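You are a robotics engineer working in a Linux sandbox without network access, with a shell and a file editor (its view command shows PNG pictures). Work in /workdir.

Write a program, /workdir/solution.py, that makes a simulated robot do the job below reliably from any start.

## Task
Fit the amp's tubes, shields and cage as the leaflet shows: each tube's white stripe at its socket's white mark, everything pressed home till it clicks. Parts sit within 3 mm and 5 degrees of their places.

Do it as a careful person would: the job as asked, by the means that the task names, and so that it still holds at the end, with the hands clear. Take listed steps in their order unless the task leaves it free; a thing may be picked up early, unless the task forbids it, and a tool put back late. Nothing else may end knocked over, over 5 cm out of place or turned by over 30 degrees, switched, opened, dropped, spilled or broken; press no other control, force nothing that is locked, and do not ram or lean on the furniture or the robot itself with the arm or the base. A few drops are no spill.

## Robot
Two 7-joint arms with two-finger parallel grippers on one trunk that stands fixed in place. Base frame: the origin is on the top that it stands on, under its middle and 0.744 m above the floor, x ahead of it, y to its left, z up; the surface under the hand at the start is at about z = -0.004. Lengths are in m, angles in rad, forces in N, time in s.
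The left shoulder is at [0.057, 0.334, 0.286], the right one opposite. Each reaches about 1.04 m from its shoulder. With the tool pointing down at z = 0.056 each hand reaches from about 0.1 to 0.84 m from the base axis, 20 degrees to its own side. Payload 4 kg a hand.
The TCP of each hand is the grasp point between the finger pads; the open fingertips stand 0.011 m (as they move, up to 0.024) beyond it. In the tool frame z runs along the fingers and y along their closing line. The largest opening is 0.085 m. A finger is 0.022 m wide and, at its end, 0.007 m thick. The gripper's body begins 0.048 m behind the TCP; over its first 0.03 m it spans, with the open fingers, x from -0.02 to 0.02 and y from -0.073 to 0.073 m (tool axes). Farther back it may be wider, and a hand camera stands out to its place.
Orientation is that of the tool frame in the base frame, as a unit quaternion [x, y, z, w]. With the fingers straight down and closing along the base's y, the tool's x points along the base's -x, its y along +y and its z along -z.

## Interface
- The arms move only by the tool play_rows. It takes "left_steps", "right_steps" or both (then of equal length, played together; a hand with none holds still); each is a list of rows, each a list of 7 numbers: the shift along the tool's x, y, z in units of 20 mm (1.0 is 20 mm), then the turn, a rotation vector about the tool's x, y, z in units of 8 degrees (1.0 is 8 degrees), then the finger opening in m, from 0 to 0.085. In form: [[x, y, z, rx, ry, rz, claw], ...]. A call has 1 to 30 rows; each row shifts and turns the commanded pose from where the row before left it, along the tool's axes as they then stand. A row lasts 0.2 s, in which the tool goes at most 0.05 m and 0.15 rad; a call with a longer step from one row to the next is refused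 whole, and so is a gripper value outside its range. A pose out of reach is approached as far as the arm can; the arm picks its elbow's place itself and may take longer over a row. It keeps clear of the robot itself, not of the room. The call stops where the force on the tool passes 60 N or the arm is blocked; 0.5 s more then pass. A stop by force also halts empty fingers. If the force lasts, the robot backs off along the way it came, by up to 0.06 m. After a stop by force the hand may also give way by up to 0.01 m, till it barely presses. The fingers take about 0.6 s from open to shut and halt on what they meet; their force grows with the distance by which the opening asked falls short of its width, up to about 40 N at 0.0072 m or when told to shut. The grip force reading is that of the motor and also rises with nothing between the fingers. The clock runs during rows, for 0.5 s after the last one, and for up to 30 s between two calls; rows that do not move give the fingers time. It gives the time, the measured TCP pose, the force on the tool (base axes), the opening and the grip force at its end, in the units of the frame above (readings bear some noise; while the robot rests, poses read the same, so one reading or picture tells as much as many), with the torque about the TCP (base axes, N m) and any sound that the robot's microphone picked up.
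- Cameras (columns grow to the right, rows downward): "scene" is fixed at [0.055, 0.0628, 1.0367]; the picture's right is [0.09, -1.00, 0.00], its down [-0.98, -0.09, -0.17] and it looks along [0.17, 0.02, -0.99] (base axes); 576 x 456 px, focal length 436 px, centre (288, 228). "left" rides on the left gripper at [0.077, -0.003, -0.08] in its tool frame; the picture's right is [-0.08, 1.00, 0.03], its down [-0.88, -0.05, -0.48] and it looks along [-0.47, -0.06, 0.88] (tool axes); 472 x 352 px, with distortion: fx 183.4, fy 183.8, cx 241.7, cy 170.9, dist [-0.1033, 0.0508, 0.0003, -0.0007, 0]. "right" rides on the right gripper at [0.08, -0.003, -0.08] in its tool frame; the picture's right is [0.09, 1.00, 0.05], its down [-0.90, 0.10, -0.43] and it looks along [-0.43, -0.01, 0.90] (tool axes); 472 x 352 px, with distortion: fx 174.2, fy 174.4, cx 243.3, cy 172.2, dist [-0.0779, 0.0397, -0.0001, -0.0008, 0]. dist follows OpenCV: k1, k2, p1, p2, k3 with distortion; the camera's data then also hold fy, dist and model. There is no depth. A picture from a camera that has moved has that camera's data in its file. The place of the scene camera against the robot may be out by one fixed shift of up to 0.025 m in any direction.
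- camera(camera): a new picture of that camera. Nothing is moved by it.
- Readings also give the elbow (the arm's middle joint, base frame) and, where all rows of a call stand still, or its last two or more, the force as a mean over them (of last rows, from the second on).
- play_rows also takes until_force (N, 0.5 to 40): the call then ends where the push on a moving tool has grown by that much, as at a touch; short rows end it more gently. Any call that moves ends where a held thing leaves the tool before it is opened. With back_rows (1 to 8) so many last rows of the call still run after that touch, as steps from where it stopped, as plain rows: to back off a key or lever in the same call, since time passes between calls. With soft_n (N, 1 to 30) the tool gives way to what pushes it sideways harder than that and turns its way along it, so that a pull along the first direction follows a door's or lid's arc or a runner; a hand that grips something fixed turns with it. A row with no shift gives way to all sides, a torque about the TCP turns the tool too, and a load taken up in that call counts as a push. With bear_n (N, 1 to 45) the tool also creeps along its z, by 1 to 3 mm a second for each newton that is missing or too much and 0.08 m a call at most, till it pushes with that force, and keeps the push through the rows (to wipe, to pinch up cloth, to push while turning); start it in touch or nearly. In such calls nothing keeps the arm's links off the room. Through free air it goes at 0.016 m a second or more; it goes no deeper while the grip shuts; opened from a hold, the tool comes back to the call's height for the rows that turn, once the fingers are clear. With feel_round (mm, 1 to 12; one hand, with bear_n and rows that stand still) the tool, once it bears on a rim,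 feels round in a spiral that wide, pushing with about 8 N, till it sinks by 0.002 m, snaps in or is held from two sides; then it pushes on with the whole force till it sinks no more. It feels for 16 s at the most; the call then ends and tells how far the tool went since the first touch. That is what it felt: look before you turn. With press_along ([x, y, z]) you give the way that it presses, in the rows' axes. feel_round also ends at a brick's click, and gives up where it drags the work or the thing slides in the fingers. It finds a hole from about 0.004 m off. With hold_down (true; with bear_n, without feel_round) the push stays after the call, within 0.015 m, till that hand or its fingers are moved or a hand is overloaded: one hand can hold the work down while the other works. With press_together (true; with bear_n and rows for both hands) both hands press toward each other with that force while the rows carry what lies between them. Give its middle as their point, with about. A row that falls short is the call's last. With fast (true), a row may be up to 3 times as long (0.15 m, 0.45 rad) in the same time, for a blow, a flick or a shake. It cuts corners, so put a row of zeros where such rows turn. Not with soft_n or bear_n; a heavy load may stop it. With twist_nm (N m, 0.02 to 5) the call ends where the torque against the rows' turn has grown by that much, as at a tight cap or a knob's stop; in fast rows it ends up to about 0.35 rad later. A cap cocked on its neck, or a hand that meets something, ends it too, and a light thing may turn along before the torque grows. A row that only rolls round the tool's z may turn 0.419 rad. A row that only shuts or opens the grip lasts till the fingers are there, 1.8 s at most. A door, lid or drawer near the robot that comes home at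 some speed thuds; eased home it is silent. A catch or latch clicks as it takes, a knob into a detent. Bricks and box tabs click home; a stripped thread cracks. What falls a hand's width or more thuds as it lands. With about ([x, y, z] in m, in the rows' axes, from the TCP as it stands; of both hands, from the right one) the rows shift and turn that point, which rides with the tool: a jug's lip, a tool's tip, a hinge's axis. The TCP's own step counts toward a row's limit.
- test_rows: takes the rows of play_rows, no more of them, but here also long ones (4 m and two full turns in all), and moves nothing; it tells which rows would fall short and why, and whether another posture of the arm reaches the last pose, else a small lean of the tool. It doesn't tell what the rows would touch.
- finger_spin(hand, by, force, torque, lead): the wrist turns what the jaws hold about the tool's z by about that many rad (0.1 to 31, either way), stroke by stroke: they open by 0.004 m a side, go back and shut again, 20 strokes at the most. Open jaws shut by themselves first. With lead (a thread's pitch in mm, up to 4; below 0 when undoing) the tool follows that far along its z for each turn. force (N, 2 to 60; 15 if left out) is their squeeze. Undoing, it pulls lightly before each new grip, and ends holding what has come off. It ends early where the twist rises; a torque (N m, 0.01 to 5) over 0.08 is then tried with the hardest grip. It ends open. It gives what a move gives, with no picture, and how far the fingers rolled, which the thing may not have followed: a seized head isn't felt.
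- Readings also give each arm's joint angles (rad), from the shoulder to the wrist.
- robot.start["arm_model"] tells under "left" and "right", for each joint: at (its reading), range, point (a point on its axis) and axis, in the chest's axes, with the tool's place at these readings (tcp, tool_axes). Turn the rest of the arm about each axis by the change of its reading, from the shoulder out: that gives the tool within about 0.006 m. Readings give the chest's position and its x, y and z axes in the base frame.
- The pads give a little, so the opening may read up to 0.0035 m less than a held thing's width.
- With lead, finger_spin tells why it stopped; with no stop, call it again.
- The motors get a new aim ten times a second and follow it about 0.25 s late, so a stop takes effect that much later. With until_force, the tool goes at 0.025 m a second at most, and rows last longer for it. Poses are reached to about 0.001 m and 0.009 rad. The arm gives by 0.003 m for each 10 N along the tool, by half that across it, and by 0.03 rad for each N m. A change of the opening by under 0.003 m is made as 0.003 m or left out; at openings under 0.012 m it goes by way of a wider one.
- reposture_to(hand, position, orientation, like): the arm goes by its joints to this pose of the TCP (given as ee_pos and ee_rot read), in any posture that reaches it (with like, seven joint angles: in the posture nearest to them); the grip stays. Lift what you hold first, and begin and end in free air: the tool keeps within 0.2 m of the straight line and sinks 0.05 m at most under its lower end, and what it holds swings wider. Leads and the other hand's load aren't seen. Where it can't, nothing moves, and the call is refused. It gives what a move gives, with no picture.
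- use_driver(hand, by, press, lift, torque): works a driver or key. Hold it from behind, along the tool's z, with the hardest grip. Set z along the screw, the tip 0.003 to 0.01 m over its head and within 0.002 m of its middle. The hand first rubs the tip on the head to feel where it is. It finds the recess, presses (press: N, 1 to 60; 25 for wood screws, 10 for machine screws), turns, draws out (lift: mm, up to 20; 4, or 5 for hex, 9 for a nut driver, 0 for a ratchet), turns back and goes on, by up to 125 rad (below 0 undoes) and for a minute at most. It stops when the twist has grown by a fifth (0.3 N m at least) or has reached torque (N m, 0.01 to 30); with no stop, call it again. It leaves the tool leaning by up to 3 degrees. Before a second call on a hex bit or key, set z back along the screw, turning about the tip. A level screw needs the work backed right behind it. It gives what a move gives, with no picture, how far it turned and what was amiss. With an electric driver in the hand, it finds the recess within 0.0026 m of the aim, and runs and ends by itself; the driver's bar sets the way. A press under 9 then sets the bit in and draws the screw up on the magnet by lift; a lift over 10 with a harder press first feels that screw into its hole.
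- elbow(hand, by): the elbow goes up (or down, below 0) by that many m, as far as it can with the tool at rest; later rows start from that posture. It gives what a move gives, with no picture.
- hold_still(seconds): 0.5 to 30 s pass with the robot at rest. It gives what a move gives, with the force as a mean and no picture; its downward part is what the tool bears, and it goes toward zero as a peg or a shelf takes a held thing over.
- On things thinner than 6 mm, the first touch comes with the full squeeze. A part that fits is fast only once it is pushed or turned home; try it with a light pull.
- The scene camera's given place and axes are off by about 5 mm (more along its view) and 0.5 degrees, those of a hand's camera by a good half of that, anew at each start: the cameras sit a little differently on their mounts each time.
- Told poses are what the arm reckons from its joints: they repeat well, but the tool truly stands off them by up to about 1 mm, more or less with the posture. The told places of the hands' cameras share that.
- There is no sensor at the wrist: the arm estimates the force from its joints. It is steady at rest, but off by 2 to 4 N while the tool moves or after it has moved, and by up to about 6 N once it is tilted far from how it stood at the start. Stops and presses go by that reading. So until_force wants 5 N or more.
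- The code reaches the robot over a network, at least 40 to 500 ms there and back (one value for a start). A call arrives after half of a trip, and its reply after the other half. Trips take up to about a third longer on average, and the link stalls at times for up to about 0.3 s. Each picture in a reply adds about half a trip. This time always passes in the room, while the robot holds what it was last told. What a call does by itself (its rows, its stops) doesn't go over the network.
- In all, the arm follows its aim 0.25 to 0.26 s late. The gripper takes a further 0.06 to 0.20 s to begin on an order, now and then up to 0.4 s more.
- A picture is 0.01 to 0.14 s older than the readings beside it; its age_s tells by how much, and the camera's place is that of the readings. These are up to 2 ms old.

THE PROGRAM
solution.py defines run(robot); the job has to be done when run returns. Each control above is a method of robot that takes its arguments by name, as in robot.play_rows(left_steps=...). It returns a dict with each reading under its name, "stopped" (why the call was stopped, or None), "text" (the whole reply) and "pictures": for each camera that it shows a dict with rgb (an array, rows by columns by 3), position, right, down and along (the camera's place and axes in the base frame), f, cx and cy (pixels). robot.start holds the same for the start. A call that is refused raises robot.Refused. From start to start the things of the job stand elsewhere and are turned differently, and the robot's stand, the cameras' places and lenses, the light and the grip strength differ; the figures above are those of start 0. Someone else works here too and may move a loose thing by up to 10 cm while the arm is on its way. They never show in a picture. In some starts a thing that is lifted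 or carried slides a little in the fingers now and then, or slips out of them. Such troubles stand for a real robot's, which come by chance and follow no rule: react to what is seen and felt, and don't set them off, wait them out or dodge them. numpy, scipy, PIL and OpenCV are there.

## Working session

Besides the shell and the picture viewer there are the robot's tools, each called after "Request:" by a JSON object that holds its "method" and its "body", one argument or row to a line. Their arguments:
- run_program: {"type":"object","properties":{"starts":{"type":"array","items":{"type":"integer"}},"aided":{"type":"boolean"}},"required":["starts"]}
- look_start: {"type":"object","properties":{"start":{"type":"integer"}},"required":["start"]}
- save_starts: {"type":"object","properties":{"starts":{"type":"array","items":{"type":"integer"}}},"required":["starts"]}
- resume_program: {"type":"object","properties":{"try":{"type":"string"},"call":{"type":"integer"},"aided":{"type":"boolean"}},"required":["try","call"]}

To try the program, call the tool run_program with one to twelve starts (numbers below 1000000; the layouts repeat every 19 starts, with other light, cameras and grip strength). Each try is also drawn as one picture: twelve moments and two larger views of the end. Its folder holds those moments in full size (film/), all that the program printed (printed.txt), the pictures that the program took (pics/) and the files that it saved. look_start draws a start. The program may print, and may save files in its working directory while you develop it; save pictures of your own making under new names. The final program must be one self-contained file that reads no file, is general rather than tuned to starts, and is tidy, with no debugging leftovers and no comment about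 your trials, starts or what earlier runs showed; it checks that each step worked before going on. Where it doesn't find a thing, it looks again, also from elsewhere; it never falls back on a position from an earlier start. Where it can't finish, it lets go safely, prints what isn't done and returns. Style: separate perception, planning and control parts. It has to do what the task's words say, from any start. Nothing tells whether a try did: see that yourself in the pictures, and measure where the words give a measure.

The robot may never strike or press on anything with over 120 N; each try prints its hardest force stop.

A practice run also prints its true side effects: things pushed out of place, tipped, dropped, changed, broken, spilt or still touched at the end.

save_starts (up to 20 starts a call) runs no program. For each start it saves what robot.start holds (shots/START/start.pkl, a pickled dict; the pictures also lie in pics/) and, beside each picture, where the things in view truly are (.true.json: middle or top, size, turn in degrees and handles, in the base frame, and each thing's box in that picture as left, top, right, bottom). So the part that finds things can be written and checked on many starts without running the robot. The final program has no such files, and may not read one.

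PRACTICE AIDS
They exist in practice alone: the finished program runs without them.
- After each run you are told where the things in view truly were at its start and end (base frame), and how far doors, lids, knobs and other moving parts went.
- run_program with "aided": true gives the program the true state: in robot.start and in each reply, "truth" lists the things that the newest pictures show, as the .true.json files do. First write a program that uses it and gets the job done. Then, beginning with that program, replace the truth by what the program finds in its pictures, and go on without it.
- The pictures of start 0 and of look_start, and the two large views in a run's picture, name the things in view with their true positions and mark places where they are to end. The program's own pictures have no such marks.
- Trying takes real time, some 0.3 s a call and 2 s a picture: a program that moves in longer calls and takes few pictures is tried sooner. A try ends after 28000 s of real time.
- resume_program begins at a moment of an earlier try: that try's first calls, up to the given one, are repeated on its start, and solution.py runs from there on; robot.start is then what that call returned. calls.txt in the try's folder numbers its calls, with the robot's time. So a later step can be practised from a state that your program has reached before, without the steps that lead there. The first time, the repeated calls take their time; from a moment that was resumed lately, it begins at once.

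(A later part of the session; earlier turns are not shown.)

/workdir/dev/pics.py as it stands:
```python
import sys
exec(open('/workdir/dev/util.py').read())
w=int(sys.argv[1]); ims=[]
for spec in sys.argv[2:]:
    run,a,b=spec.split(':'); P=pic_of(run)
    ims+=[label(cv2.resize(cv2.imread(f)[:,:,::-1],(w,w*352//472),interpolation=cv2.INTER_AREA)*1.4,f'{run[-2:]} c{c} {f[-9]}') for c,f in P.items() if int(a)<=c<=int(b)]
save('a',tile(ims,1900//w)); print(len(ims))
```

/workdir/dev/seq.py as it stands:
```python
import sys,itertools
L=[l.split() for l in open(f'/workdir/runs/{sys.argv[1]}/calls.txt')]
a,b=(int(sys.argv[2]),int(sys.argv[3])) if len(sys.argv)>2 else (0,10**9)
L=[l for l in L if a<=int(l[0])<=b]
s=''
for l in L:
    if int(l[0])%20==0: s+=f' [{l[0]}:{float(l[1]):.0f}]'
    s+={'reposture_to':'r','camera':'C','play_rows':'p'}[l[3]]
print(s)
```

Request:
{"method": "run_program", "body": {
  "starts": [127,128,129,130,134,135,136,137,138,139,140,141]
}}

```text
start 127: the program ran to its end; ended at 2026 s after 983 calls; force stops 0; side effects: none; picture: runs/051_start127/film.png
truly, at the start (base frame, m): preamp tube middle [0.135, 0.208, 0.008], turned -59.0 degrees; preamp tube middle [0.274, 0.403, 0.008], turned -123.0 degrees; power tube middle [0.218, 0.322, 0.05], turned -46.0 degrees; rectifier tube middle [0.28, 0.325, 0.054], turned -3.0 degrees; tube shield middle [0.149, -0.026, 0.012], turned -42.0 degrees; tube shield middle [0.095, -0.165, 0.012], turned 96.0 degrees; tube cage middle [0.584, -0.117, 0.02], turned 80.0 degrees; leaflet middle [0.548, 0.245, 0.119], turned -87.0 degrees; black tone knob middle [0.369, 0.414, 0.0], turned -99.0 degrees; soapbar pickup middle [0.37, 0.522, 0.005], turned 13.0 degrees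; gold volume knob middle [0.307, 0.463, 0.0], turned -110.0 degrees; amp chassis middle [0.336, 0.096, 0.06], turned -85.0 degrees; tube holder middle [0.249, 0.324, 0.004], turned -88.0 degrees; black tone knob middle [0.223, 0.453, 0.0], turned -102.0 degrees; soapbar pickup middle [0.253, 0.543, 0.005], turned 65.0 degrees; gold volume knob middle [0.177, 0.429, 0.0], turned -128.0 degrees
truly, at the end (base frame, m): preamp tube middle [0.298, 0.207, 0.097], turned -86.0 degrees; preamp tube middle [0.303, 0.141, 0.097], turned -84.0 degrees; power tube middle [0.31, 0.057, 0.106], turned -82.0 degrees; rectifier tube middle [0.315, -0.006, 0.11], turned -86.0 degrees; tube shield middle [0.298, 0.207, 0.099], turned -24.0 degrees; tube shield middle [0.303, 0.141, 0.099], turned 120.0 degrees; tube cage middle [0.312, 0.026, 0.114], turned -86.0 degrees; black tone knob middle [0.369, 0.414, 0.0], turned -99.0 degrees; leaflet middle [0.548, 0.245, 0.119], turned -87.0 degrees; gold volume knob middle [0.307, 0.463, 0.0], turned -110.0 degrees; soapbar pickup middle [0.37, 0.522, 0.005], turned 13.0 degrees; tube holder middle [0.249, 0.324, 0.004], turned -88.0 degrees; black tone knob middle [0.223, 0.453, 0.0], turned -102.0 degrees; soapbar pickup middle [0.253, 0.543, 0.005], turned 65.0 degrees; gold volume knob middle [0.177, 0.429, 0.0], turned -128.0 degrees; patch plug middle [0.197, -0.555, -0.001], turned -85.0 degrees
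All parts have clicked home.

start 128: the program ran to its end; ended at 3107 s after 1346 calls; force stops 0; side effects: none; picture: runs/051_start128/film.png
truly, at the start (base frame, m): preamp tube middle [0.13, 0.153, 0.011], turned -43.0 degrees; preamp tube middle [0.453, 0.249, 0.011], turned -99.0 degrees; power tube middle [0.29, 0.185, 0.051], turned 61.0 degrees; rectifier tube middle [0.231, 0.238, 0.013], turned 70.0 degrees; tube shield middle [0.158, -0.162, 0.015], turned 68.0 degrees; tube shield middle [0.226, -0.339, 0.015], turned -149.0 degrees; tube cage middle [0.463, -0.326, 0.023], turned 93.0 degrees; leaflet middle [0.594, 0.025, 0.121], turned -88.0 degrees; amp chassis middle [0.369, -0.048, 0.059], turned -86.0 degrees; tube holder middle [0.267, 0.167, 0.008], turned -53.0 degrees; black tone knob middle [0.39, 0.306, 0.006], turned -47.0 degrees; gold volume knob middle [0.339, 0.349, 0.006], turned -103.0 degrees; black tone knob middle [0.276, 0.342, 0.006], turned -97.0 degrees; soapbar pickup middle [0.397, 0.427, 0.011], turned 26.0 degrees; soapbar pickup middle [0.309, 0.436, 0.011], turned 3.0 degrees
truly, at the end (base frame, m): preamp tube middle [0.339, -0.007, 0.093], turned -86.0 degrees; preamp tube middle [0.335, 0.054, 0.093], turned -87.0 degrees; power tube middle [0.345, -0.083, 0.102], turned -85.0 degrees; rectifier tube middle [0.349, -0.141, 0.105], turned -86.0 degrees; tube shield middle [0.339, -0.007, 0.095], turned -46.0 degrees; tube shield middle [0.335, 0.054, 0.095], turned 4.0 degrees; tube cage middle [0.347, -0.112, 0.109], turned -86.0 degrees; soapbar pickup middle [0.397, 0.427, 0.011], turned 26.0 degrees; soapbar pickup middle [0.309, 0.436, 0.011], turned 3.0 degrees; gold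 volume knob middle [0.339, 0.349, 0.006], turned -103.0 degrees; black tone knob middle [0.39, 0.306, 0.006], turned -47.0 degrees; black tone knob middle [0.276, 0.342, 0.006], turned -97.0 degrees; soapbar pickup middle [0.185, 0.433, 0.011], turned -22.0 degrees; gold volume knob middle [0.164, 0.337, 0.006], turned -64.0 degrees; tube holder middle [0.267, 0.167, 0.008], turned -53.0 degrees
Setback: the left hand did not get its grip.
Setback: the rectifier has slid in the fingers.
Setback: the left arm was stopped: stopped (left hand): the held thing left the tool; the commanded pose is now the measured one.
The shield has slipped out of the left hand.
Setback: the left hand was stopped as it turned: stopped in row 5 (left hand): the held thing left the tool; the commanded pose is now the measured one.
The shield has slipped out of the left hand.
Setback: the right hand was stopped as it turned: stopped in row 5 (right hand): the held thing left the tool; the commanded pose is now the measured one.
The shield has slipped out of the right hand.
Setback: the right arm was stopped: stopped (right hand): the held thing left the tool; the commanded pose is now the measured one.
The shield has slipped out of the right hand.
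Setback: the right hand can't get at the cage.
All parts have clicked home.

start 129: the program ran to its end; ended at 2799 s after 1172 calls; force stops 0; side effects: none; picture: runs/051_start129/film.png
truly, at the start (base frame, m): preamp tube middle [0.182, 0.223, 0.01], turned -106.0 degrees; preamp tube middle [0.455, 0.216, 0.01], turned 165.0 degrees; power tube middle [0.315, 0.273, 0.011], turned -111.0 degrees; rectifier tube middle [0.233, 0.303, 0.052], turned 61.0 degrees; tube shield middle [0.315, -0.197, 0.014], turned -19.0 degrees; tube shield middle [0.189, -0.223, 0.014], turned 108.0 degrees; tube cage middle [0.456, -0.269, 0.021], turned 16.0 degrees; black tone knob middle [0.401, 0.392, 0.004], turned -85.0 degrees; leaflet middle [0.595, 0.054, 0.137], turned -86.0 degrees; amp chassis middle [0.344, 0.036, 0.058], turned -86.0 degrees; gold volume knob middle [0.322, 0.416, 0.004], turned -113.0 degrees; tube holder middle [0.261, 0.309, 0.007], turned -79.0 degrees; soapbar pickup middle [0.371, 0.485, 0.01], turned -12.0 degrees; black tone knob middle [0.239, 0.39, 0.004], turned -39.0 degrees; soapbar pickup middle [0.28, 0.517, 0.01], turned -17.0 degrees
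truly, at the end (base frame, m): preamp tube middle [0.311, 0.137, 0.091], turned -86.0 degrees; preamp tube middle [0.315, 0.077, 0.091], turned -85.0 degrees; power tube middle [0.32, 0.001, 0.099], turned -86.0 degrees; rectifier tube middle [0.324, -0.056, 0.103], turned -85.0 degrees; tube shield middle [0.311, 0.137, 0.093], turned -35.0 degrees; tube shield middle [0.315, 0.077, 0.093], turned -170.0 degrees; tube cage middle [0.322, -0.027, 0.107], turned -86.0 degrees; black tone knob middle [0.401, 0.392, 0.004], turned -85.0 degrees; soapbar pickup middle [0.371, 0.485, 0.01], turned -12.0 degrees; gold volume knob middle [0.322, 0.416, 0.004], turned -113.0 degrees; soapbar pickup middle [0.28, 0.517, 0.01], turned -17.0 degrees; black tone knob middle [0.239, 0.39, 0.004], turned -39.0 degrees; tube holder middle [0.261, 0.308, 0.007], turned -59.0 degrees; soapbar pickup middle [0.179, 0.488, 0.01], turned -37.0 degrees; gold volume knob middle [0.138, 0.365, 0.004], turned -105.0 degrees
Setback: the preamp tube is not where it was expected.
Setback: lifting the shield was stopped: stopped in row 6 (left hand): the held thing left the tool; the commanded pose is now the measured one.
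The shield has slipped out of the left hand.
All parts have clicked home.

start 130: the program ran to its end; ended at 1851 s after 880 calls; force stops 0; side effects: none; picture: runs/051_start130/film.png
truly, at the start (base frame, m): preamp tube middle [0.296, 0.405, 0.006], turned 17.0 degrees; preamp tube middle [0.518, 0.412, 0.006], turned 93.0 degrees; power tube middle [0.366, 0.408, 0.007], turned -123.0 degrees; rectifier tube middle [0.341, 0.325, 0.047], turned 144.0 degrees; tube shield middle [0.108, 0.038, 0.01], turned -157.0 degrees; tube shield middle [0.134, -0.155, 0.01], turned 29.0 degrees; tube cage middle [0.37, -0.133, 0.017], turned -28.0 degrees; amp chassis middle [0.369, 0.098, 0.053], turned -90.0 degrees; leaflet middle [0.58, 0.051, 0.125], turned -91.0 degrees; gold volume knob middle [0.379, 0.488, 0.0], turned -66.0 degrees; black tone knob middle [0.448, 0.424, 0.0], turned -70.0 degrees; soapbar pickup middle [0.453, 0.587, 0.006], turned 4.0 degrees; soapbar pickup middle [0.364, 0.601, 0.006], turned 22.0 degrees; black tone knob middle [0.283, 0.518, 0.0], turned -123.0 degrees; tube holder middle [0.369, 0.326, 0.003], turned -88.0 degrees; soapbar pickup middle [0.263, 0.601, 0.006], turned 21.0 degrees
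truly, at the end (base frame, m): preamp tube middle [0.344, 0.141, 0.086], turned -90.0 degrees; preamp tube middle [0.344, 0.2, 0.086], turned -89.0 degrees; power tube middle [0.343, 0.065, 0.094], turned -90.0 degrees; rectifier tube middle [0.343, 0.009, 0.097], turned -92.0 degrees; tube shield middle [0.344, 0.141, 0.088], turned 89.0 degrees; tube shield middle [0.344, 0.2, 0.088], turned 30.0 degrees; tube cage middle [0.343, 0.037, 0.101], turned -90.0 degrees; tube holder middle [0.369, 0.326, 0.003], turned -88.0 degrees; black tone knob middle [0.448, 0.424, 0.0], turned -70.0 degrees; gold volume knob middle [0.379, 0.488, 0.0], turned -66.0 degrees; black tone knob middle [0.283, 0.518, 0.0], turned -123.0 degrees; soapbar pickup middle [0.453, 0.587, 0.006], turned 4.0 degrees; soapbar pickup middle [0.364, 0.601, 0.006], turned 22.0 degrees; gold volume knob middle [0.197, 0.488, 0.0], turned -137.0 degrees; soapbar pickup middle [0.263, 0.601, 0.006], turned 21.0 degrees; patch plug middle [0.175, -0.539, -0.001], turned -90.0 degrees
All parts have clicked home.

start 134: the program ran to its end; ended at 1742 s after 786 calls; force stops 0; side effects: none; picture: runs/051_start134/film.png
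truly, at the start (base frame, m): preamp tube middle [0.222, 0.23, 0.011], turned -82.0 degrees; preamp tube middle [0.537, 0.165, 0.011], turned -16.0 degrees; power tube middle [0.447, 0.203, 0.012], turned 40.0 degrees; rectifier tube middle [0.365, 0.194, 0.013], turned 87.0 degrees; tube shield middle [0.168, -0.172, 0.015], turned -83.0 degrees; tube shield middle [0.191, -0.298, 0.015], turned 30.0 degrees; tube cage middle [0.337, -0.325, 0.024], turned 167.0 degrees; leaflet middle [0.569, -0.163, 0.119], turned -97.0 degrees; tube holder middle [0.398, 0.124, 0.008], turned -87.0 degrees; black tone knob middle [0.495, 0.239, 0.004], turned -52.0 degrees; gold volume knob middle [0.364, 0.25, 0.004], turned -125.0 degrees; amp chassis middle [0.362, -0.094, 0.063], turned -96.0 degrees; black tone knob middle [0.34, 0.293, 0.004], turned -105.0 degrees; soapbar pickup middle [0.491, 0.354, 0.01], turned -50.0 degrees; soapbar pickup middle [0.407, 0.394, 0.01], turned -2.0 degrees; gold volume knob middle [0.231, 0.316, 0.004], turned -74.0 degrees
truly, at the end (base frame, m): preamp tube middle [0.339, -0.045, 0.099], turned -96.0 degrees; preamp tube middle [0.345, 0.02, 0.099], turned -96.0 degrees; power tube middle [0.331, -0.127, 0.108], turned -96.0 degrees; rectifier tube middle [0.324, -0.188, 0.111], turned -96.0 degrees; tube shield middle [0.345, 0.02, 0.101], turned -6.0 degrees; tube shield middle [0.339, -0.045, 0.101], turned 55.0 degrees; tube cage middle [0.327, -0.157, 0.116], turned -96.0 degrees; soapbar pickup middle [0.407, 0.394, 0.01], turned -2.0 degrees; soapbar pickup middle [0.295, 0.411, 0.01], turned -26.0 degrees; soapbar pickup middle [0.491, 0.354, 0.01], turned -50.0 degrees; black tone knob middle [0.34, 0.293, 0.004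], turned -105.0 degrees; gold volume knob middle [0.364, 0.25, 0.004], turned -125.0 degrees; gold volume knob middle [0.231, 0.316, 0.004], turned -74.0 degrees; black tone knob middle [0.495, 0.239, 0.004], turned -52.0 degrees; leaflet middle [0.569, -0.163, 0.119], turned -97.0 degrees; amp chassis middle [0.362, -0.094, 0.063], turned -96.0 degrees
All parts have clicked home.

start 135: the program ran to its end; ended at 2959 s after 1326 calls; force stops 0; side effects: none; picture: runs/051_start135/film.png
truly, at the start (base frame, m): preamp tube middle [0.212, 0.351, 0.006], turned -90.0 degrees; preamp tube middle [0.47, 0.286, 0.036], turned -147.0 degrees; power tube middle [0.413, 0.295, 0.045], turned 178.0 degrees; rectifier tube middle [0.528, 0.277, 0.049], turned -3.0 degrees; tube shield middle [0.105, -0.12, 0.01], turned 60.0 degrees; tube shield middle [0.112, -0.212, 0.01], turned 39.0 degrees; tube cage middle [0.376, -0.154, 0.017], turned 19.0 degrees; amp chassis middle [0.39, 0.076, 0.054], turned -96.0 degrees; tube holder middle [0.442, 0.291, 0.002], turned -99.0 degrees; gold volume knob middle [0.483, 0.461, 0.0], turned -51.0 degrees; black tone knob middle [0.35, 0.499, 0.0], turned -72.0 degrees; soapbar pickup middle [0.412, 0.534, 0.006], turned 3.0 degrees; leaflet middle [0.64, 0.05, 0.117], turned -96.0 degrees; black tone knob middle [0.541, 0.433, 0.0], turned -52.0 degrees; gold volume knob middle [0.258, 0.489, 0.0], turned -89.0 degrees; soapbar pickup middle [0.301, 0.576, 0.006], turned -20.0 degrees
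truly, at the end (base frame, m): preamp tube middle [0.368, 0.123, 0.088], turned -96.0 degrees; preamp tube middle [0.375, 0.183, 0.088], turned -97.0 degrees; power tube middle [0.36, 0.045, 0.097], turned -96.0 degrees; rectifier tube middle [0.354, -0.012, 0.1], turned -96.0 degrees; tube shield middle [0.375, 0.183, 0.09], turned -24.0 degrees; tube shield middle [0.368, 0.123, 0.09], turned 126.0 degrees; tube cage middle [0.357, 0.017, 0.104], turned -96.0 degrees; black tone knob middle [0.35, 0.499, 0.0], turned -72.0 degrees; tube holder middle [0.442, 0.291, 0.002], turned -99.0 degrees; gold volume knob middle [0.258, 0.489, 0.0], turned -89.0 degrees; soapbar pickup middle [0.512, 0.56, 0.006], turned -34.0 degrees
Setback: the preamp tube is not where it was expected.
Setback: the power tube has slid in the fingers.
Setback: the power tube does not go onto its seat.
Setback: there is no clear route for the right arm.
All parts have clicked home.

start 136: the program ran to its end; ended at 2198 s after 1023 calls; force stops 0; side effects: none; picture: runs/051_start136/film.png
truly, at the start (base frame, m): preamp tube middle [0.177, 0.127, 0.01], turned -80.0 degrees; preamp tube middle [0.415, 0.242, 0.01], turned -75.0 degrees; power tube middle [0.374, 0.276, 0.012], turned -40.0 degrees; rectifier tube middle [0.324, 0.177, 0.058], turned -28.0 degrees; tube shield middle [0.144, -0.128, 0.015], turned 147.0 degrees; tube shield middle [0.215, -0.327, 0.015], turned -125.0 degrees; tube cage middle [0.402, -0.381, 0.023], turned 18.0 degrees; amp chassis middle [0.379, -0.069, 0.064], turned -101.0 degrees; leaflet middle [0.611, -0.088, 0.121], turned -98.0 degrees; tube holder middle [0.356, 0.176, 0.007], turned -92.0 degrees; gold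 volume knob middle [0.276, 0.285, 0.003], turned -40.0 degrees; gold volume knob middle [0.398, 0.329, 0.003], turned -87.0 degrees; black tone knob middle [0.341, 0.364, 0.003], turned -143.0 degrees
truly, at the end (base frame, m): preamp tube middle [0.354, -0.012, 0.102], turned -99.0 degrees; power tube middle [0.34, -0.097, 0.112], turned -98.0 degrees; rectifier tube middle [0.33, -0.161, 0.116], turned -98.0 degrees; tube shield middle [0.354, -0.012, 0.105], turned 72.0 degrees; tube shield middle [0.364, 0.054, 0.104], turned -3.0 degrees; tube cage middle [0.335, -0.129, 0.12], turned -99.0 degrees; soapbar pickup middle [0.413, 0.407, 0.009], turned -1.0 degrees; black tone knob middle [0.341, 0.364, 0.003], turned -143.0 degrees; soapbar pickup middle [0.276, 0.436, 0.009], turned -61.0 degrees; soapbar pickup middle [0.504, 0.429, 0.009], turned -10.0 degrees; gold volume knob middle [0.276, 0.285, 0.003], turned -40.0 degrees; tube holder middle [0.356, 0.176, 0.007], turned -92.0 degrees
Setback: the power tube has swung round in the fingers.
Setback: the left arm was stopped: stopped (left hand): the held thing left the tool; the commanded pose is now the measured one.
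The shield has slipped out of the left hand.
Setback: the shield has slid in the fingers.
Setback: the left hand can't get at the cage.
All parts have clicked home.

start 137: the program ran to its end; ended at 10392 s after 3570 calls; force stops 0; side effects: amp preamp a on the floor; gb volume0 was pushed out of place; picture: runs/051_start137/film.png
truly, at the start (base frame, m): preamp tube middle [0.226, 0.273, 0.012], turned -112.0 degrees; preamp tube middle [0.53, 0.213, 0.012], turned 101.0 degrees; power tube middle [0.427, 0.164, 0.013], turned 67.0 degrees; rectifier tube middle [0.289, 0.221, 0.056], turned -160.0 degrees; tube shield middle [0.104, -0.105, 0.016], turned -74.0 degrees; tube shield middle [0.112, -0.221, 0.016], turned 95.0 degrees; tube cage middle [0.336, -0.278, 0.024], turned 51.0 degrees; black tone knob middle [0.476, 0.333, 0.005], turned -123.0 degrees; gold volume knob middle [0.402, 0.286, 0.005], turned -63.0 degrees; tube holder middle [0.319, 0.219, 0.008], turned -94.0 degrees; soapbar pickup middle [0.451, 0.422, 0.012], turned -13.0 degrees; leaflet middle [0.554, -0.071, 0.129], turned -95.0 degrees; black tone knob middle [0.347, 0.364, 0.005], turned -92.0 degrees; amp chassis middle [0.348, -0.033, 0.061], turned -95.0 degrees; soapbar pickup middle [0.362, 0.46, 0.012], turned 4.0 degrees; gold volume knob middle [0.296, 0.393, 0.005], turned -104.0 degrees
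truly, at the end (base frame, m): preamp tube middle [-0.072, 0.48, -0.728], turned -135.0 degrees; preamp tube middle [0.331, 0.076, 0.096], turned -93.0 degrees; power tube middle [0.426, 0.16, 0.013], turned -89.0 degrees; rectifier tube middle [0.195, 0.28, 0.056], turned -117.0 degrees; tube shield middle [0.104, -0.105, 0.016], turned -74.0 degrees; tube shield middle [0.112, -0.221, 0.016], turned 95.0 degrees; tube cage middle [0.336, -0.278, 0.024], turned 51.0 degrees; soapbar pickup middle [0.362, 0.46, 0.012], turned 4.0 degrees; soapbar pickup middle [0.451, 0.422, 0.012], turned -13.0 degrees; black tone knob middle [0.347, 0.364, 0.005], turned -92.0 degrees; gold volume knob middle [0.278, 0.418, 0.005], turned -148.0 degrees; gold volume knob middle [0.403, 0.291, 0.005], turned -65.0 degrees; black tone knob middle [0.476, 0.333, 0.005], turned -123.0 degrees; soapbar pickup middle [0.232, 0.463, 0.012], turned -18.0 degrees; tube holder middle [0.218, 0.299, 0.008], turned -51.0 degrees
Setback: the preamp tube has moved.
Setback: the preamp tube is not where it was expected.
Setback: the preamp tube is not where it was expected.
Setback: the preamp tube is not where it was expected.
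Setback: no preamp tube is in sight.
Setback: no preamp tube is in sight.
Setback: the preamp tube is not where it was expected.
Setback: the preamp tube is not where it was expected.
Setback: no preamp tube is in sight.
Setback: the preamp tube is not where it was expected.
Setback: the preamp tube is not where it was expected.
Setback: the preamp tube is not where it was expected.
Setback: the preamp tube is not where it was expected.
Setback: the preamp tube is not where it was expected.
Setback: the preamp tube is not where it was expected.
Setback: the preamp tube is not where it was expected.
Setback: no preamp tube is in sight.
Setback: the preamp tube is not where it was expected.
Setback: the preamp tube is not where it was expected.
Setback: the preamp tube is not where it was expected.
Setback: the preamp tube is not where it was expected.
Setback: the preamp tube is not where it was expected.
Setback: the preamp tube is not where it was expected.
Setback: the preamp tube is not where it was expected.
Not fitted: preamp tube, power tube, rectifier, shield, shield, cage

start 138: the program ran to its end; ended at 2385 s after 1072 calls; force stops 0; side effects: none; picture: runs/051_start138/film.png
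truly, at the start (base frame, m): preamp tube middle [0.167, 0.311, 0.008], turned -167.0 degrees; preamp tube middle [0.425, 0.369, 0.008], turned 90.0 degrees; power tube middle [0.395, 0.288, 0.048], turned 27.0 degrees; rectifier tube middle [0.309, 0.244, 0.01], turned -99.0 degrees; tube shield middle [0.183, -0.004, 0.012], turned -162.0 degrees; tube shield middle [0.257, -0.221, 0.012], turned -85.0 degrees; tube cage middle [0.409, -0.272, 0.02], turned -64.0 degrees; amp chassis middle [0.36, 0.007, 0.057], turned -92.0 degrees; leaflet middle [0.594, 0.017, 0.123], turned -94.0 degrees; tube holder middle [0.365, 0.293, 0.004], turned -100.0 degrees; black tone knob middle [0.408, 0.412, 0.001], turned -106.0 degrees; gold volume knob middle [0.344, 0.41, 0.001], turned -86.0 degrees; soapbar pickup middle [0.483, 0.473, 0.007], turned -31.0 degrees; black tone knob middle [0.301, 0.379, 0.001], turned -72.0 degrees; soapbar pickup middle [0.354, 0.518, 0.007], turned 8.0 degrees
truly, at the end (base frame, m): preamp tube middle [0.334, 0.052, 0.092], turned -91.0 degrees; power tube middle [0.331, -0.027, 0.101], turned -91.0 degrees; rectifier tube middle [0.33, -0.087, 0.104], turned -92.0 degrees; tube shield middle [0.335, 0.114, 0.094], turned 102.0 degrees; tube shield middle [0.334, 0.052, 0.094], turned 22.0 degrees; tube cage middle [0.331, -0.057, 0.108], turned -91.0 degrees; black tone knob middle [0.408, 0.412, 0.001], turned -106.0 degrees; gold volume knob middle [0.344, 0.41, 0.001], turned -86.0 degrees; black tone knob middle [0.301, 0.379, 0.001], turned -72.0 degrees; tube holder middle [0.365, 0.293, 0.004], turned -100.0 degrees; soapbar pickup middle [0.354, 0.518, 0.007], turned 8.0 degrees; soapbar pickup middle [0.483, 0.473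, 0.007], turned -31.0 degrees; soapbar pickup middle [0.254, 0.498, 0.007], turned 12.0 degrees; gold volume knob middle [0.202, 0.464, 0.001], turned -50.0 degrees
Setback: the preamp tube has slid in the fingers.
Setback: the right arm was stopped: stopped (right hand): the held thing left the tool; the commanded pose is now the measured one.
The shield has slipped out of the right hand.
Setback: the right arm was stopped: stopped (right hand): the held thing left the tool; the commanded pose is now the measured one.
The cage has slipped out of the right hand.
All parts have clicked home.

start 139: the program ran to its end; ended at 1754 s after 816 calls; force stops 0; side effects: none; picture: runs/051_start139/film.png
truly, at the start (base frame, m): preamp tube middle [0.136, 0.169, 0.014], turned -90.0 degrees; preamp tube middle [0.471, 0.253, 0.014], turned -105.0 degrees; power tube middle [0.387, 0.252, 0.015], turned -106.0 degrees; rectifier tube middle [0.275, 0.266, 0.015], turned -102.0 degrees; tube shield middle [0.189, -0.158, 0.018], turned 126.0 degrees; tube shield middle [0.042, -0.198, 0.018], turned 33.0 degrees; tube cage middle [0.373, -0.345, 0.026], turned 58.0 degrees; tube holder middle [0.345, 0.186, 0.01], turned -84.0 degrees; leaflet middle [0.597, -0.017, 0.127], turned -86.0 degrees; amp chassis middle [0.351, -0.03, 0.066], turned -86.0 degrees; black tone knob middle [0.434, 0.336, 0.007], turned -137.0 degrees; gold volume knob middle [0.331, 0.329, 0.007], turned -113.0 degrees; soapbar pickup middle [0.403, 0.437, 0.014], turned 49.0 degrees; black tone knob middle [0.215, 0.354, 0.007], turned -127.0 degrees
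truly, at the end (base frame, m): preamp tube middle [0.318, 0.014, 0.103], turned -86.0 degrees; preamp tube middle [0.313, 0.08, 0.103], turned -86.0 degrees; power tube middle [0.325, -0.069, 0.112], turned -85.0 degrees; rectifier tube middle [0.329, -0.132, 0.116], turned -85.0 degrees; tube shield middle [0.313, 0.08, 0.105], turned -145.0 degrees; tube shield middle [0.318, 0.014, 0.105], turned -85.0 degrees; tube cage middle [0.327, -0.1, 0.12], turned -86.0 degrees; soapbar pickup middle [0.403, 0.437, 0.014], turned 49.0 degrees; soapbar pickup middle [0.286, 0.455, 0.014], turned 29.0 degrees; black tone knob middle [0.434, 0.336, 0.007], turned -137.0 degrees; gold volume knob middle [0.331, 0.329, 0.007], turned -113.0 degrees; black tone knob middle [0.215, 0.354, 0.007], turned -127.0 degrees; soapbar pickup middle [0.189, 0.423, 0.014], turned -59.0 degrees; tube holder middle [0.345, 0.186, 0.01], turned -84.0 degrees; gold volume knob middle [0.154, 0.348, 0.007], turned -60.0 degrees
All parts have clicked home.

start 140: the program ran to its end; ended at 2488 s after 978 calls; force stops 0; side effects: none; picture: runs/051_start140/film.png
truly, at the start (base frame, m): preamp tube middle [0.229, 0.269, 0.006], turned -106.0 degrees; preamp tube middle [0.47, 0.295, 0.006], turned -100.0 degrees; power tube middle [0.307, 0.197, 0.048], turned -11.0 degrees; rectifier tube middle [0.364, 0.305, 0.007], turned 105.0 degrees; tube shield middle [0.144, -0.082, 0.01], turned 34.0 degrees; tube shield middle [0.109, -0.218, 0.01], turned 175.0 degrees; tube cage middle [0.335, -0.296, 0.018], turned 42.0 degrees; amp chassis middle [0.349, -0.024, 0.057], turned -93.0 degrees; leaflet middle [0.6, -0.039, 0.13], turned -93.0 degrees;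 black tone knob middle [0.475, 0.359, -0.001], turned -130.0 degrees; gold volume knob middle [0.364, 0.356, -0.001], turned -93.0 degrees; tube holder middle [0.277, 0.201, 0.002], turned -97.0 degrees; soapbar pickup middle [0.447, 0.422, 0.004], turned -44.0 degrees; black tone knob middle [0.288, 0.339, -0.001], turned -122.0 degrees; soapbar pickup middle [0.34, 0.434, 0.004], turned -5.0 degrees; gold volume knob middle [0.259, 0.389, -0.001], turned -139.0 degrees
truly, at the end (base frame, m): preamp tube middle [0.324, 0.024, 0.093], turned -93.0 degrees; power tube middle [0.319, -0.059, 0.103], turned -93.0 degrees; rectifier tube middle [0.315, -0.12, 0.106], turned -94.0 degrees; tube shield middle [0.328, 0.089, 0.096], turned -87.0 degrees; tube shield middle [0.324, 0.024, 0.096], turned -164.0 degrees; tube cage middle [0.317, -0.089, 0.111], turned 87.0 degrees; soapbar pickup middle [0.34, 0.434, 0.004], turned -5.0 degrees; soapbar pickup middle [0.447, 0.422, 0.004], turned -44.0 degrees; gold volume knob middle [0.364, 0.356, -0.001], turned -93.0 degrees; black tone knob middle [0.475, 0.359, -0.001], turned -130.0 degrees; black tone knob middle [0.288, 0.339, -0.001], turned -122.0 degrees; gold volume knob middle [0.259, 0.389, -0.001], turned -139.0 degrees; soapbar pickup middle [0.24, 0.449, 0.004], turned -54.0 degrees; tube holder middle [0.277, 0.201, 0.002], turned -97.0 degrees
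Setback: the left arm was stopped: stopped (left hand): the held thing left the tool; the commanded pose is now the measured one.
The shield has slipped out of the left hand.
All parts have clicked home.

start 141: the program ran to its end; ended at 1625 s after 825 calls; force stops 0; side effects: none; picture: runs/051_start141/film.png
truly, at the start (base frame, m): preamp tube middle [0.189, 0.246, 0.011], turned 155.0 degrees; preamp tube middle [0.48, 0.269, 0.011], turned -50.0 degrees; power tube middle [0.304, 0.248, 0.05], turned -11.0 degrees; rectifier tube middle [0.36, 0.249, 0.053], turned 55.0 degrees; tube shield middle [0.183, -0.176, 0.015], turned -117.0 degrees; tube shield middle [0.207, -0.265, 0.015], turned -161.0 degrees; tube cage middle [0.44, -0.325, 0.023], turned 175.0 degrees; tube holder middle [0.332, 0.249, 0.008], turned -88.0 degrees; leaflet middle [0.602, 0.021, 0.132], turned -88.0 degrees; amp chassis middle [0.361, 0.02, 0.058], turned -101.0 degrees; gold volume knob middle [0.332, 0.36, 0.006], turned -77.0 degrees; black tone knob middle [0.446, 0.387, 0.006], turned -45.0 degrees; black tone knob middle [0.257, 0.351, 0.006], turned -105.0 degrees; soapbar pickup middle [0.318, 0.462, 0.012], turned 13.0 degrees; soapbar pickup middle [0.411, 0.509, 0.012], turned -19.0 degrees
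truly, at the end (base frame, m): preamp tube middle [0.344, 0.067, 0.091], turned -101.0 degrees; preamp tube middle [0.356, 0.124, 0.091], turned -101.0 degrees; power tube middle [0.33, -0.007, 0.099], turned -100.0 degrees; rectifier tube middle [0.319, -0.062, 0.102], turned -102.0 degrees; tube shield middle [0.356, 0.124, 0.093], turned -131.0 degrees; tube shield middle [0.344, 0.067, 0.093], turned 49.0 degrees; tube cage middle [0.324, -0.034, 0.106], turned -101.0 degrees; soapbar pickup middle [0.318, 0.462, 0.012], turned 13.0 degrees; gold volume knob middle [0.332, 0.36, 0.006], turned -77.0 degrees; black tone knob middle [0.446, 0.387, 0.006], turned -45.0 degrees; soapbar pickup middle [0.411, 0.509, 0.012], turned -19.0 degrees; black tone knob middle [0.257, 0.351, 0.006], turned -105.0 degrees; tube holder middle [0.332, 0.249, 0.008], turned -88.0 degrees; soapbar pickup middle [0.205, 0.482, 0.012], turned 45.0 degrees; gold volume knob middle [0.165, 0.409, 0.006], turned -142.0 degrees
All parts have clicked home.
```

```bash
cd /workdir; python3 dev/seq.py 051_start137 0 460; ls runs/051_start137/film
```

```text
rrrrCrCrCrrCrCrCrrC [20:70]rCrCrCrCrrrrCrrCrrCr [40:122]rCrCrrCrrrCrrCrrCrrC [60:195]rCrCrrCrrCrrCrCrrCrr [80:238]rCrCrrCrrCrCrrCrrCrr [100:283]CrCrCrrCrCrCrCrrCrrC [120:377]prrCpppppprrrrrCrrCC [140:424]rCCppppppprprrrrrCpC [160:468]pCpCpCpCpCpCpCrCrrrC [180:517]rCCppCppppppppppppCp [200:545]pppppppppppppppprprp [220:583]rCrCrCrrCrrrCrrrCrrr [240:640]CprrppppppprrrCrrCrr [260:701]rCrprrCprrprCrCrrrCr [280:754]rCrCrCrrCrrCrrCrrCrr [300:790]CrrCrCrrCrrCrCrCrrCr [320:848]CrCrCrrCrCrCrrCrrCrr [340:933]CrrCrrCrCrrCrrCrrCrC [360:980]rrCrrCrrrrCrCrCrrCrr [380:1023]CrrCrCrCrrCrrCrCrCrr [400:1077]CrCrCrrCrrCrrCrrCrrp [420:1161]prrCrrCrrCrCrCrrCrrC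 [440:1215]rCrCrrCrrCrrrCrCrrCr [460:1255]C
00_0s.png
01_167s.png
02_470s.png
03_1127s.png
04_1775s.png
05_2688s.png
06_3671s.png
07_4752s.png
08_5839s.png
09_7184s.png
10_8840s.png
11_10392s.png
```

View /workdir/runs/051_start137/film.png

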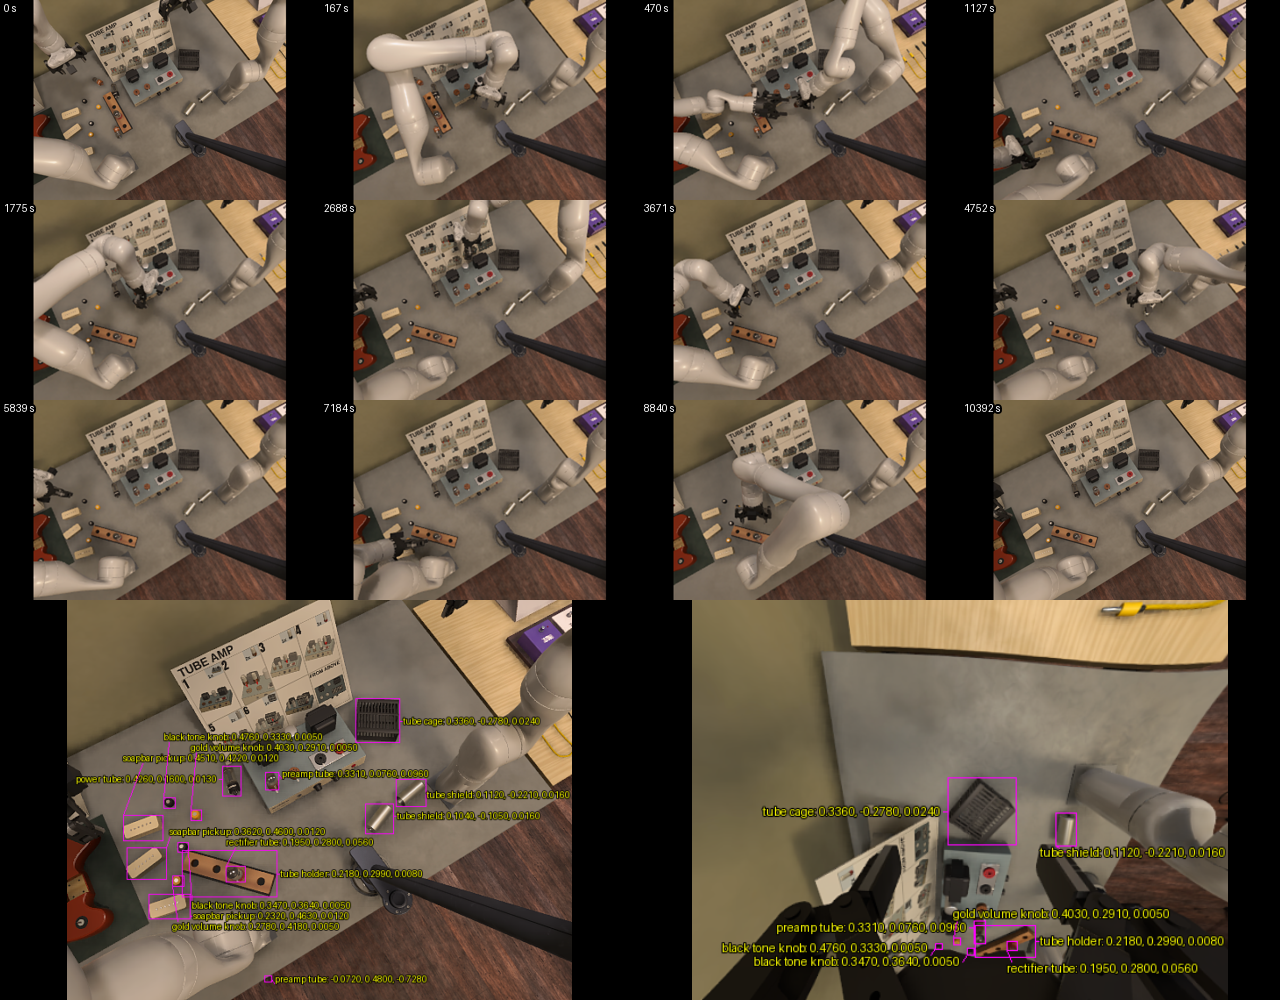

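Request:
{"method": "save_starts", "body": {
  "starts": [127,128,135,136,137]
}}

```text
shots/127: start.pkl, pics/000_scene.true.json, pics/000_right.true.json, pics/000_left.true.json
shots/128: start.pkl, pics/000_scene.true.json, pics/000_right.true.json, pics/000_left.true.json
shots/135: start.pkl, pics/000_scene.true.json, pics/000_right.true.json, pics/000_left.true.json
shots/136: start.pkl, pics/000_scene.true.json, pics/000_right.true.json, pics/000_left.true.json
shots/137: start.pkl, pics/000_scene.true.json, pics/000_right.true.json, pics/000_left.true.json
```

```bash
cd /workdir; sed -n 236,275p runs/051_start137/calls.txt | tr '\n' ';'; python3 dev/pics.py 470 051_start137:221:296
```

```text
236 627.0 s camera;237 629.3 s reposture_to;238 637.5 s reposture_to;239 639.5 s reposture_to;240 639.9 s camera;241 646.8 s play_rows;242 649.1 s reposture_to;243 652.8 s reposture_to;244 654.0 s play_rows;245 655.1 s play_rows;246 658.6 s play_rows;247 660.4 s play_rows;248 663.2 s play_rows;249 664.8 s play_rows;250 667.0 s play_rows;251 668.8 s reposture_to;252 678.6 s reposture_to;253 680.4 s reposture_to;254 680.8 s camera;255 682.8 s reposture_to;256 689.1 s reposture_to;257 689.6 s camera;258 691.6 s reposture_to;259 699.4 s reposture_to;260 701.4 s reposture_to;261 701.8 s camera;262 708.5 s reposture_to;263 710.4 s play_rows;264 713.5 s reposture_to;265 716.6 s reposture_to;266 717.0 s camera;267 719.2 s play_rows;268 722.9 s reposture_to;269 726.6 s reposture_to;270 728.4 s play_rows;271 738.1 s reposture_to;272 738.7 s camera;273 741.0 s reposture_to;274 741.5 s camera;275 743.4 s reposture_to;20
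```

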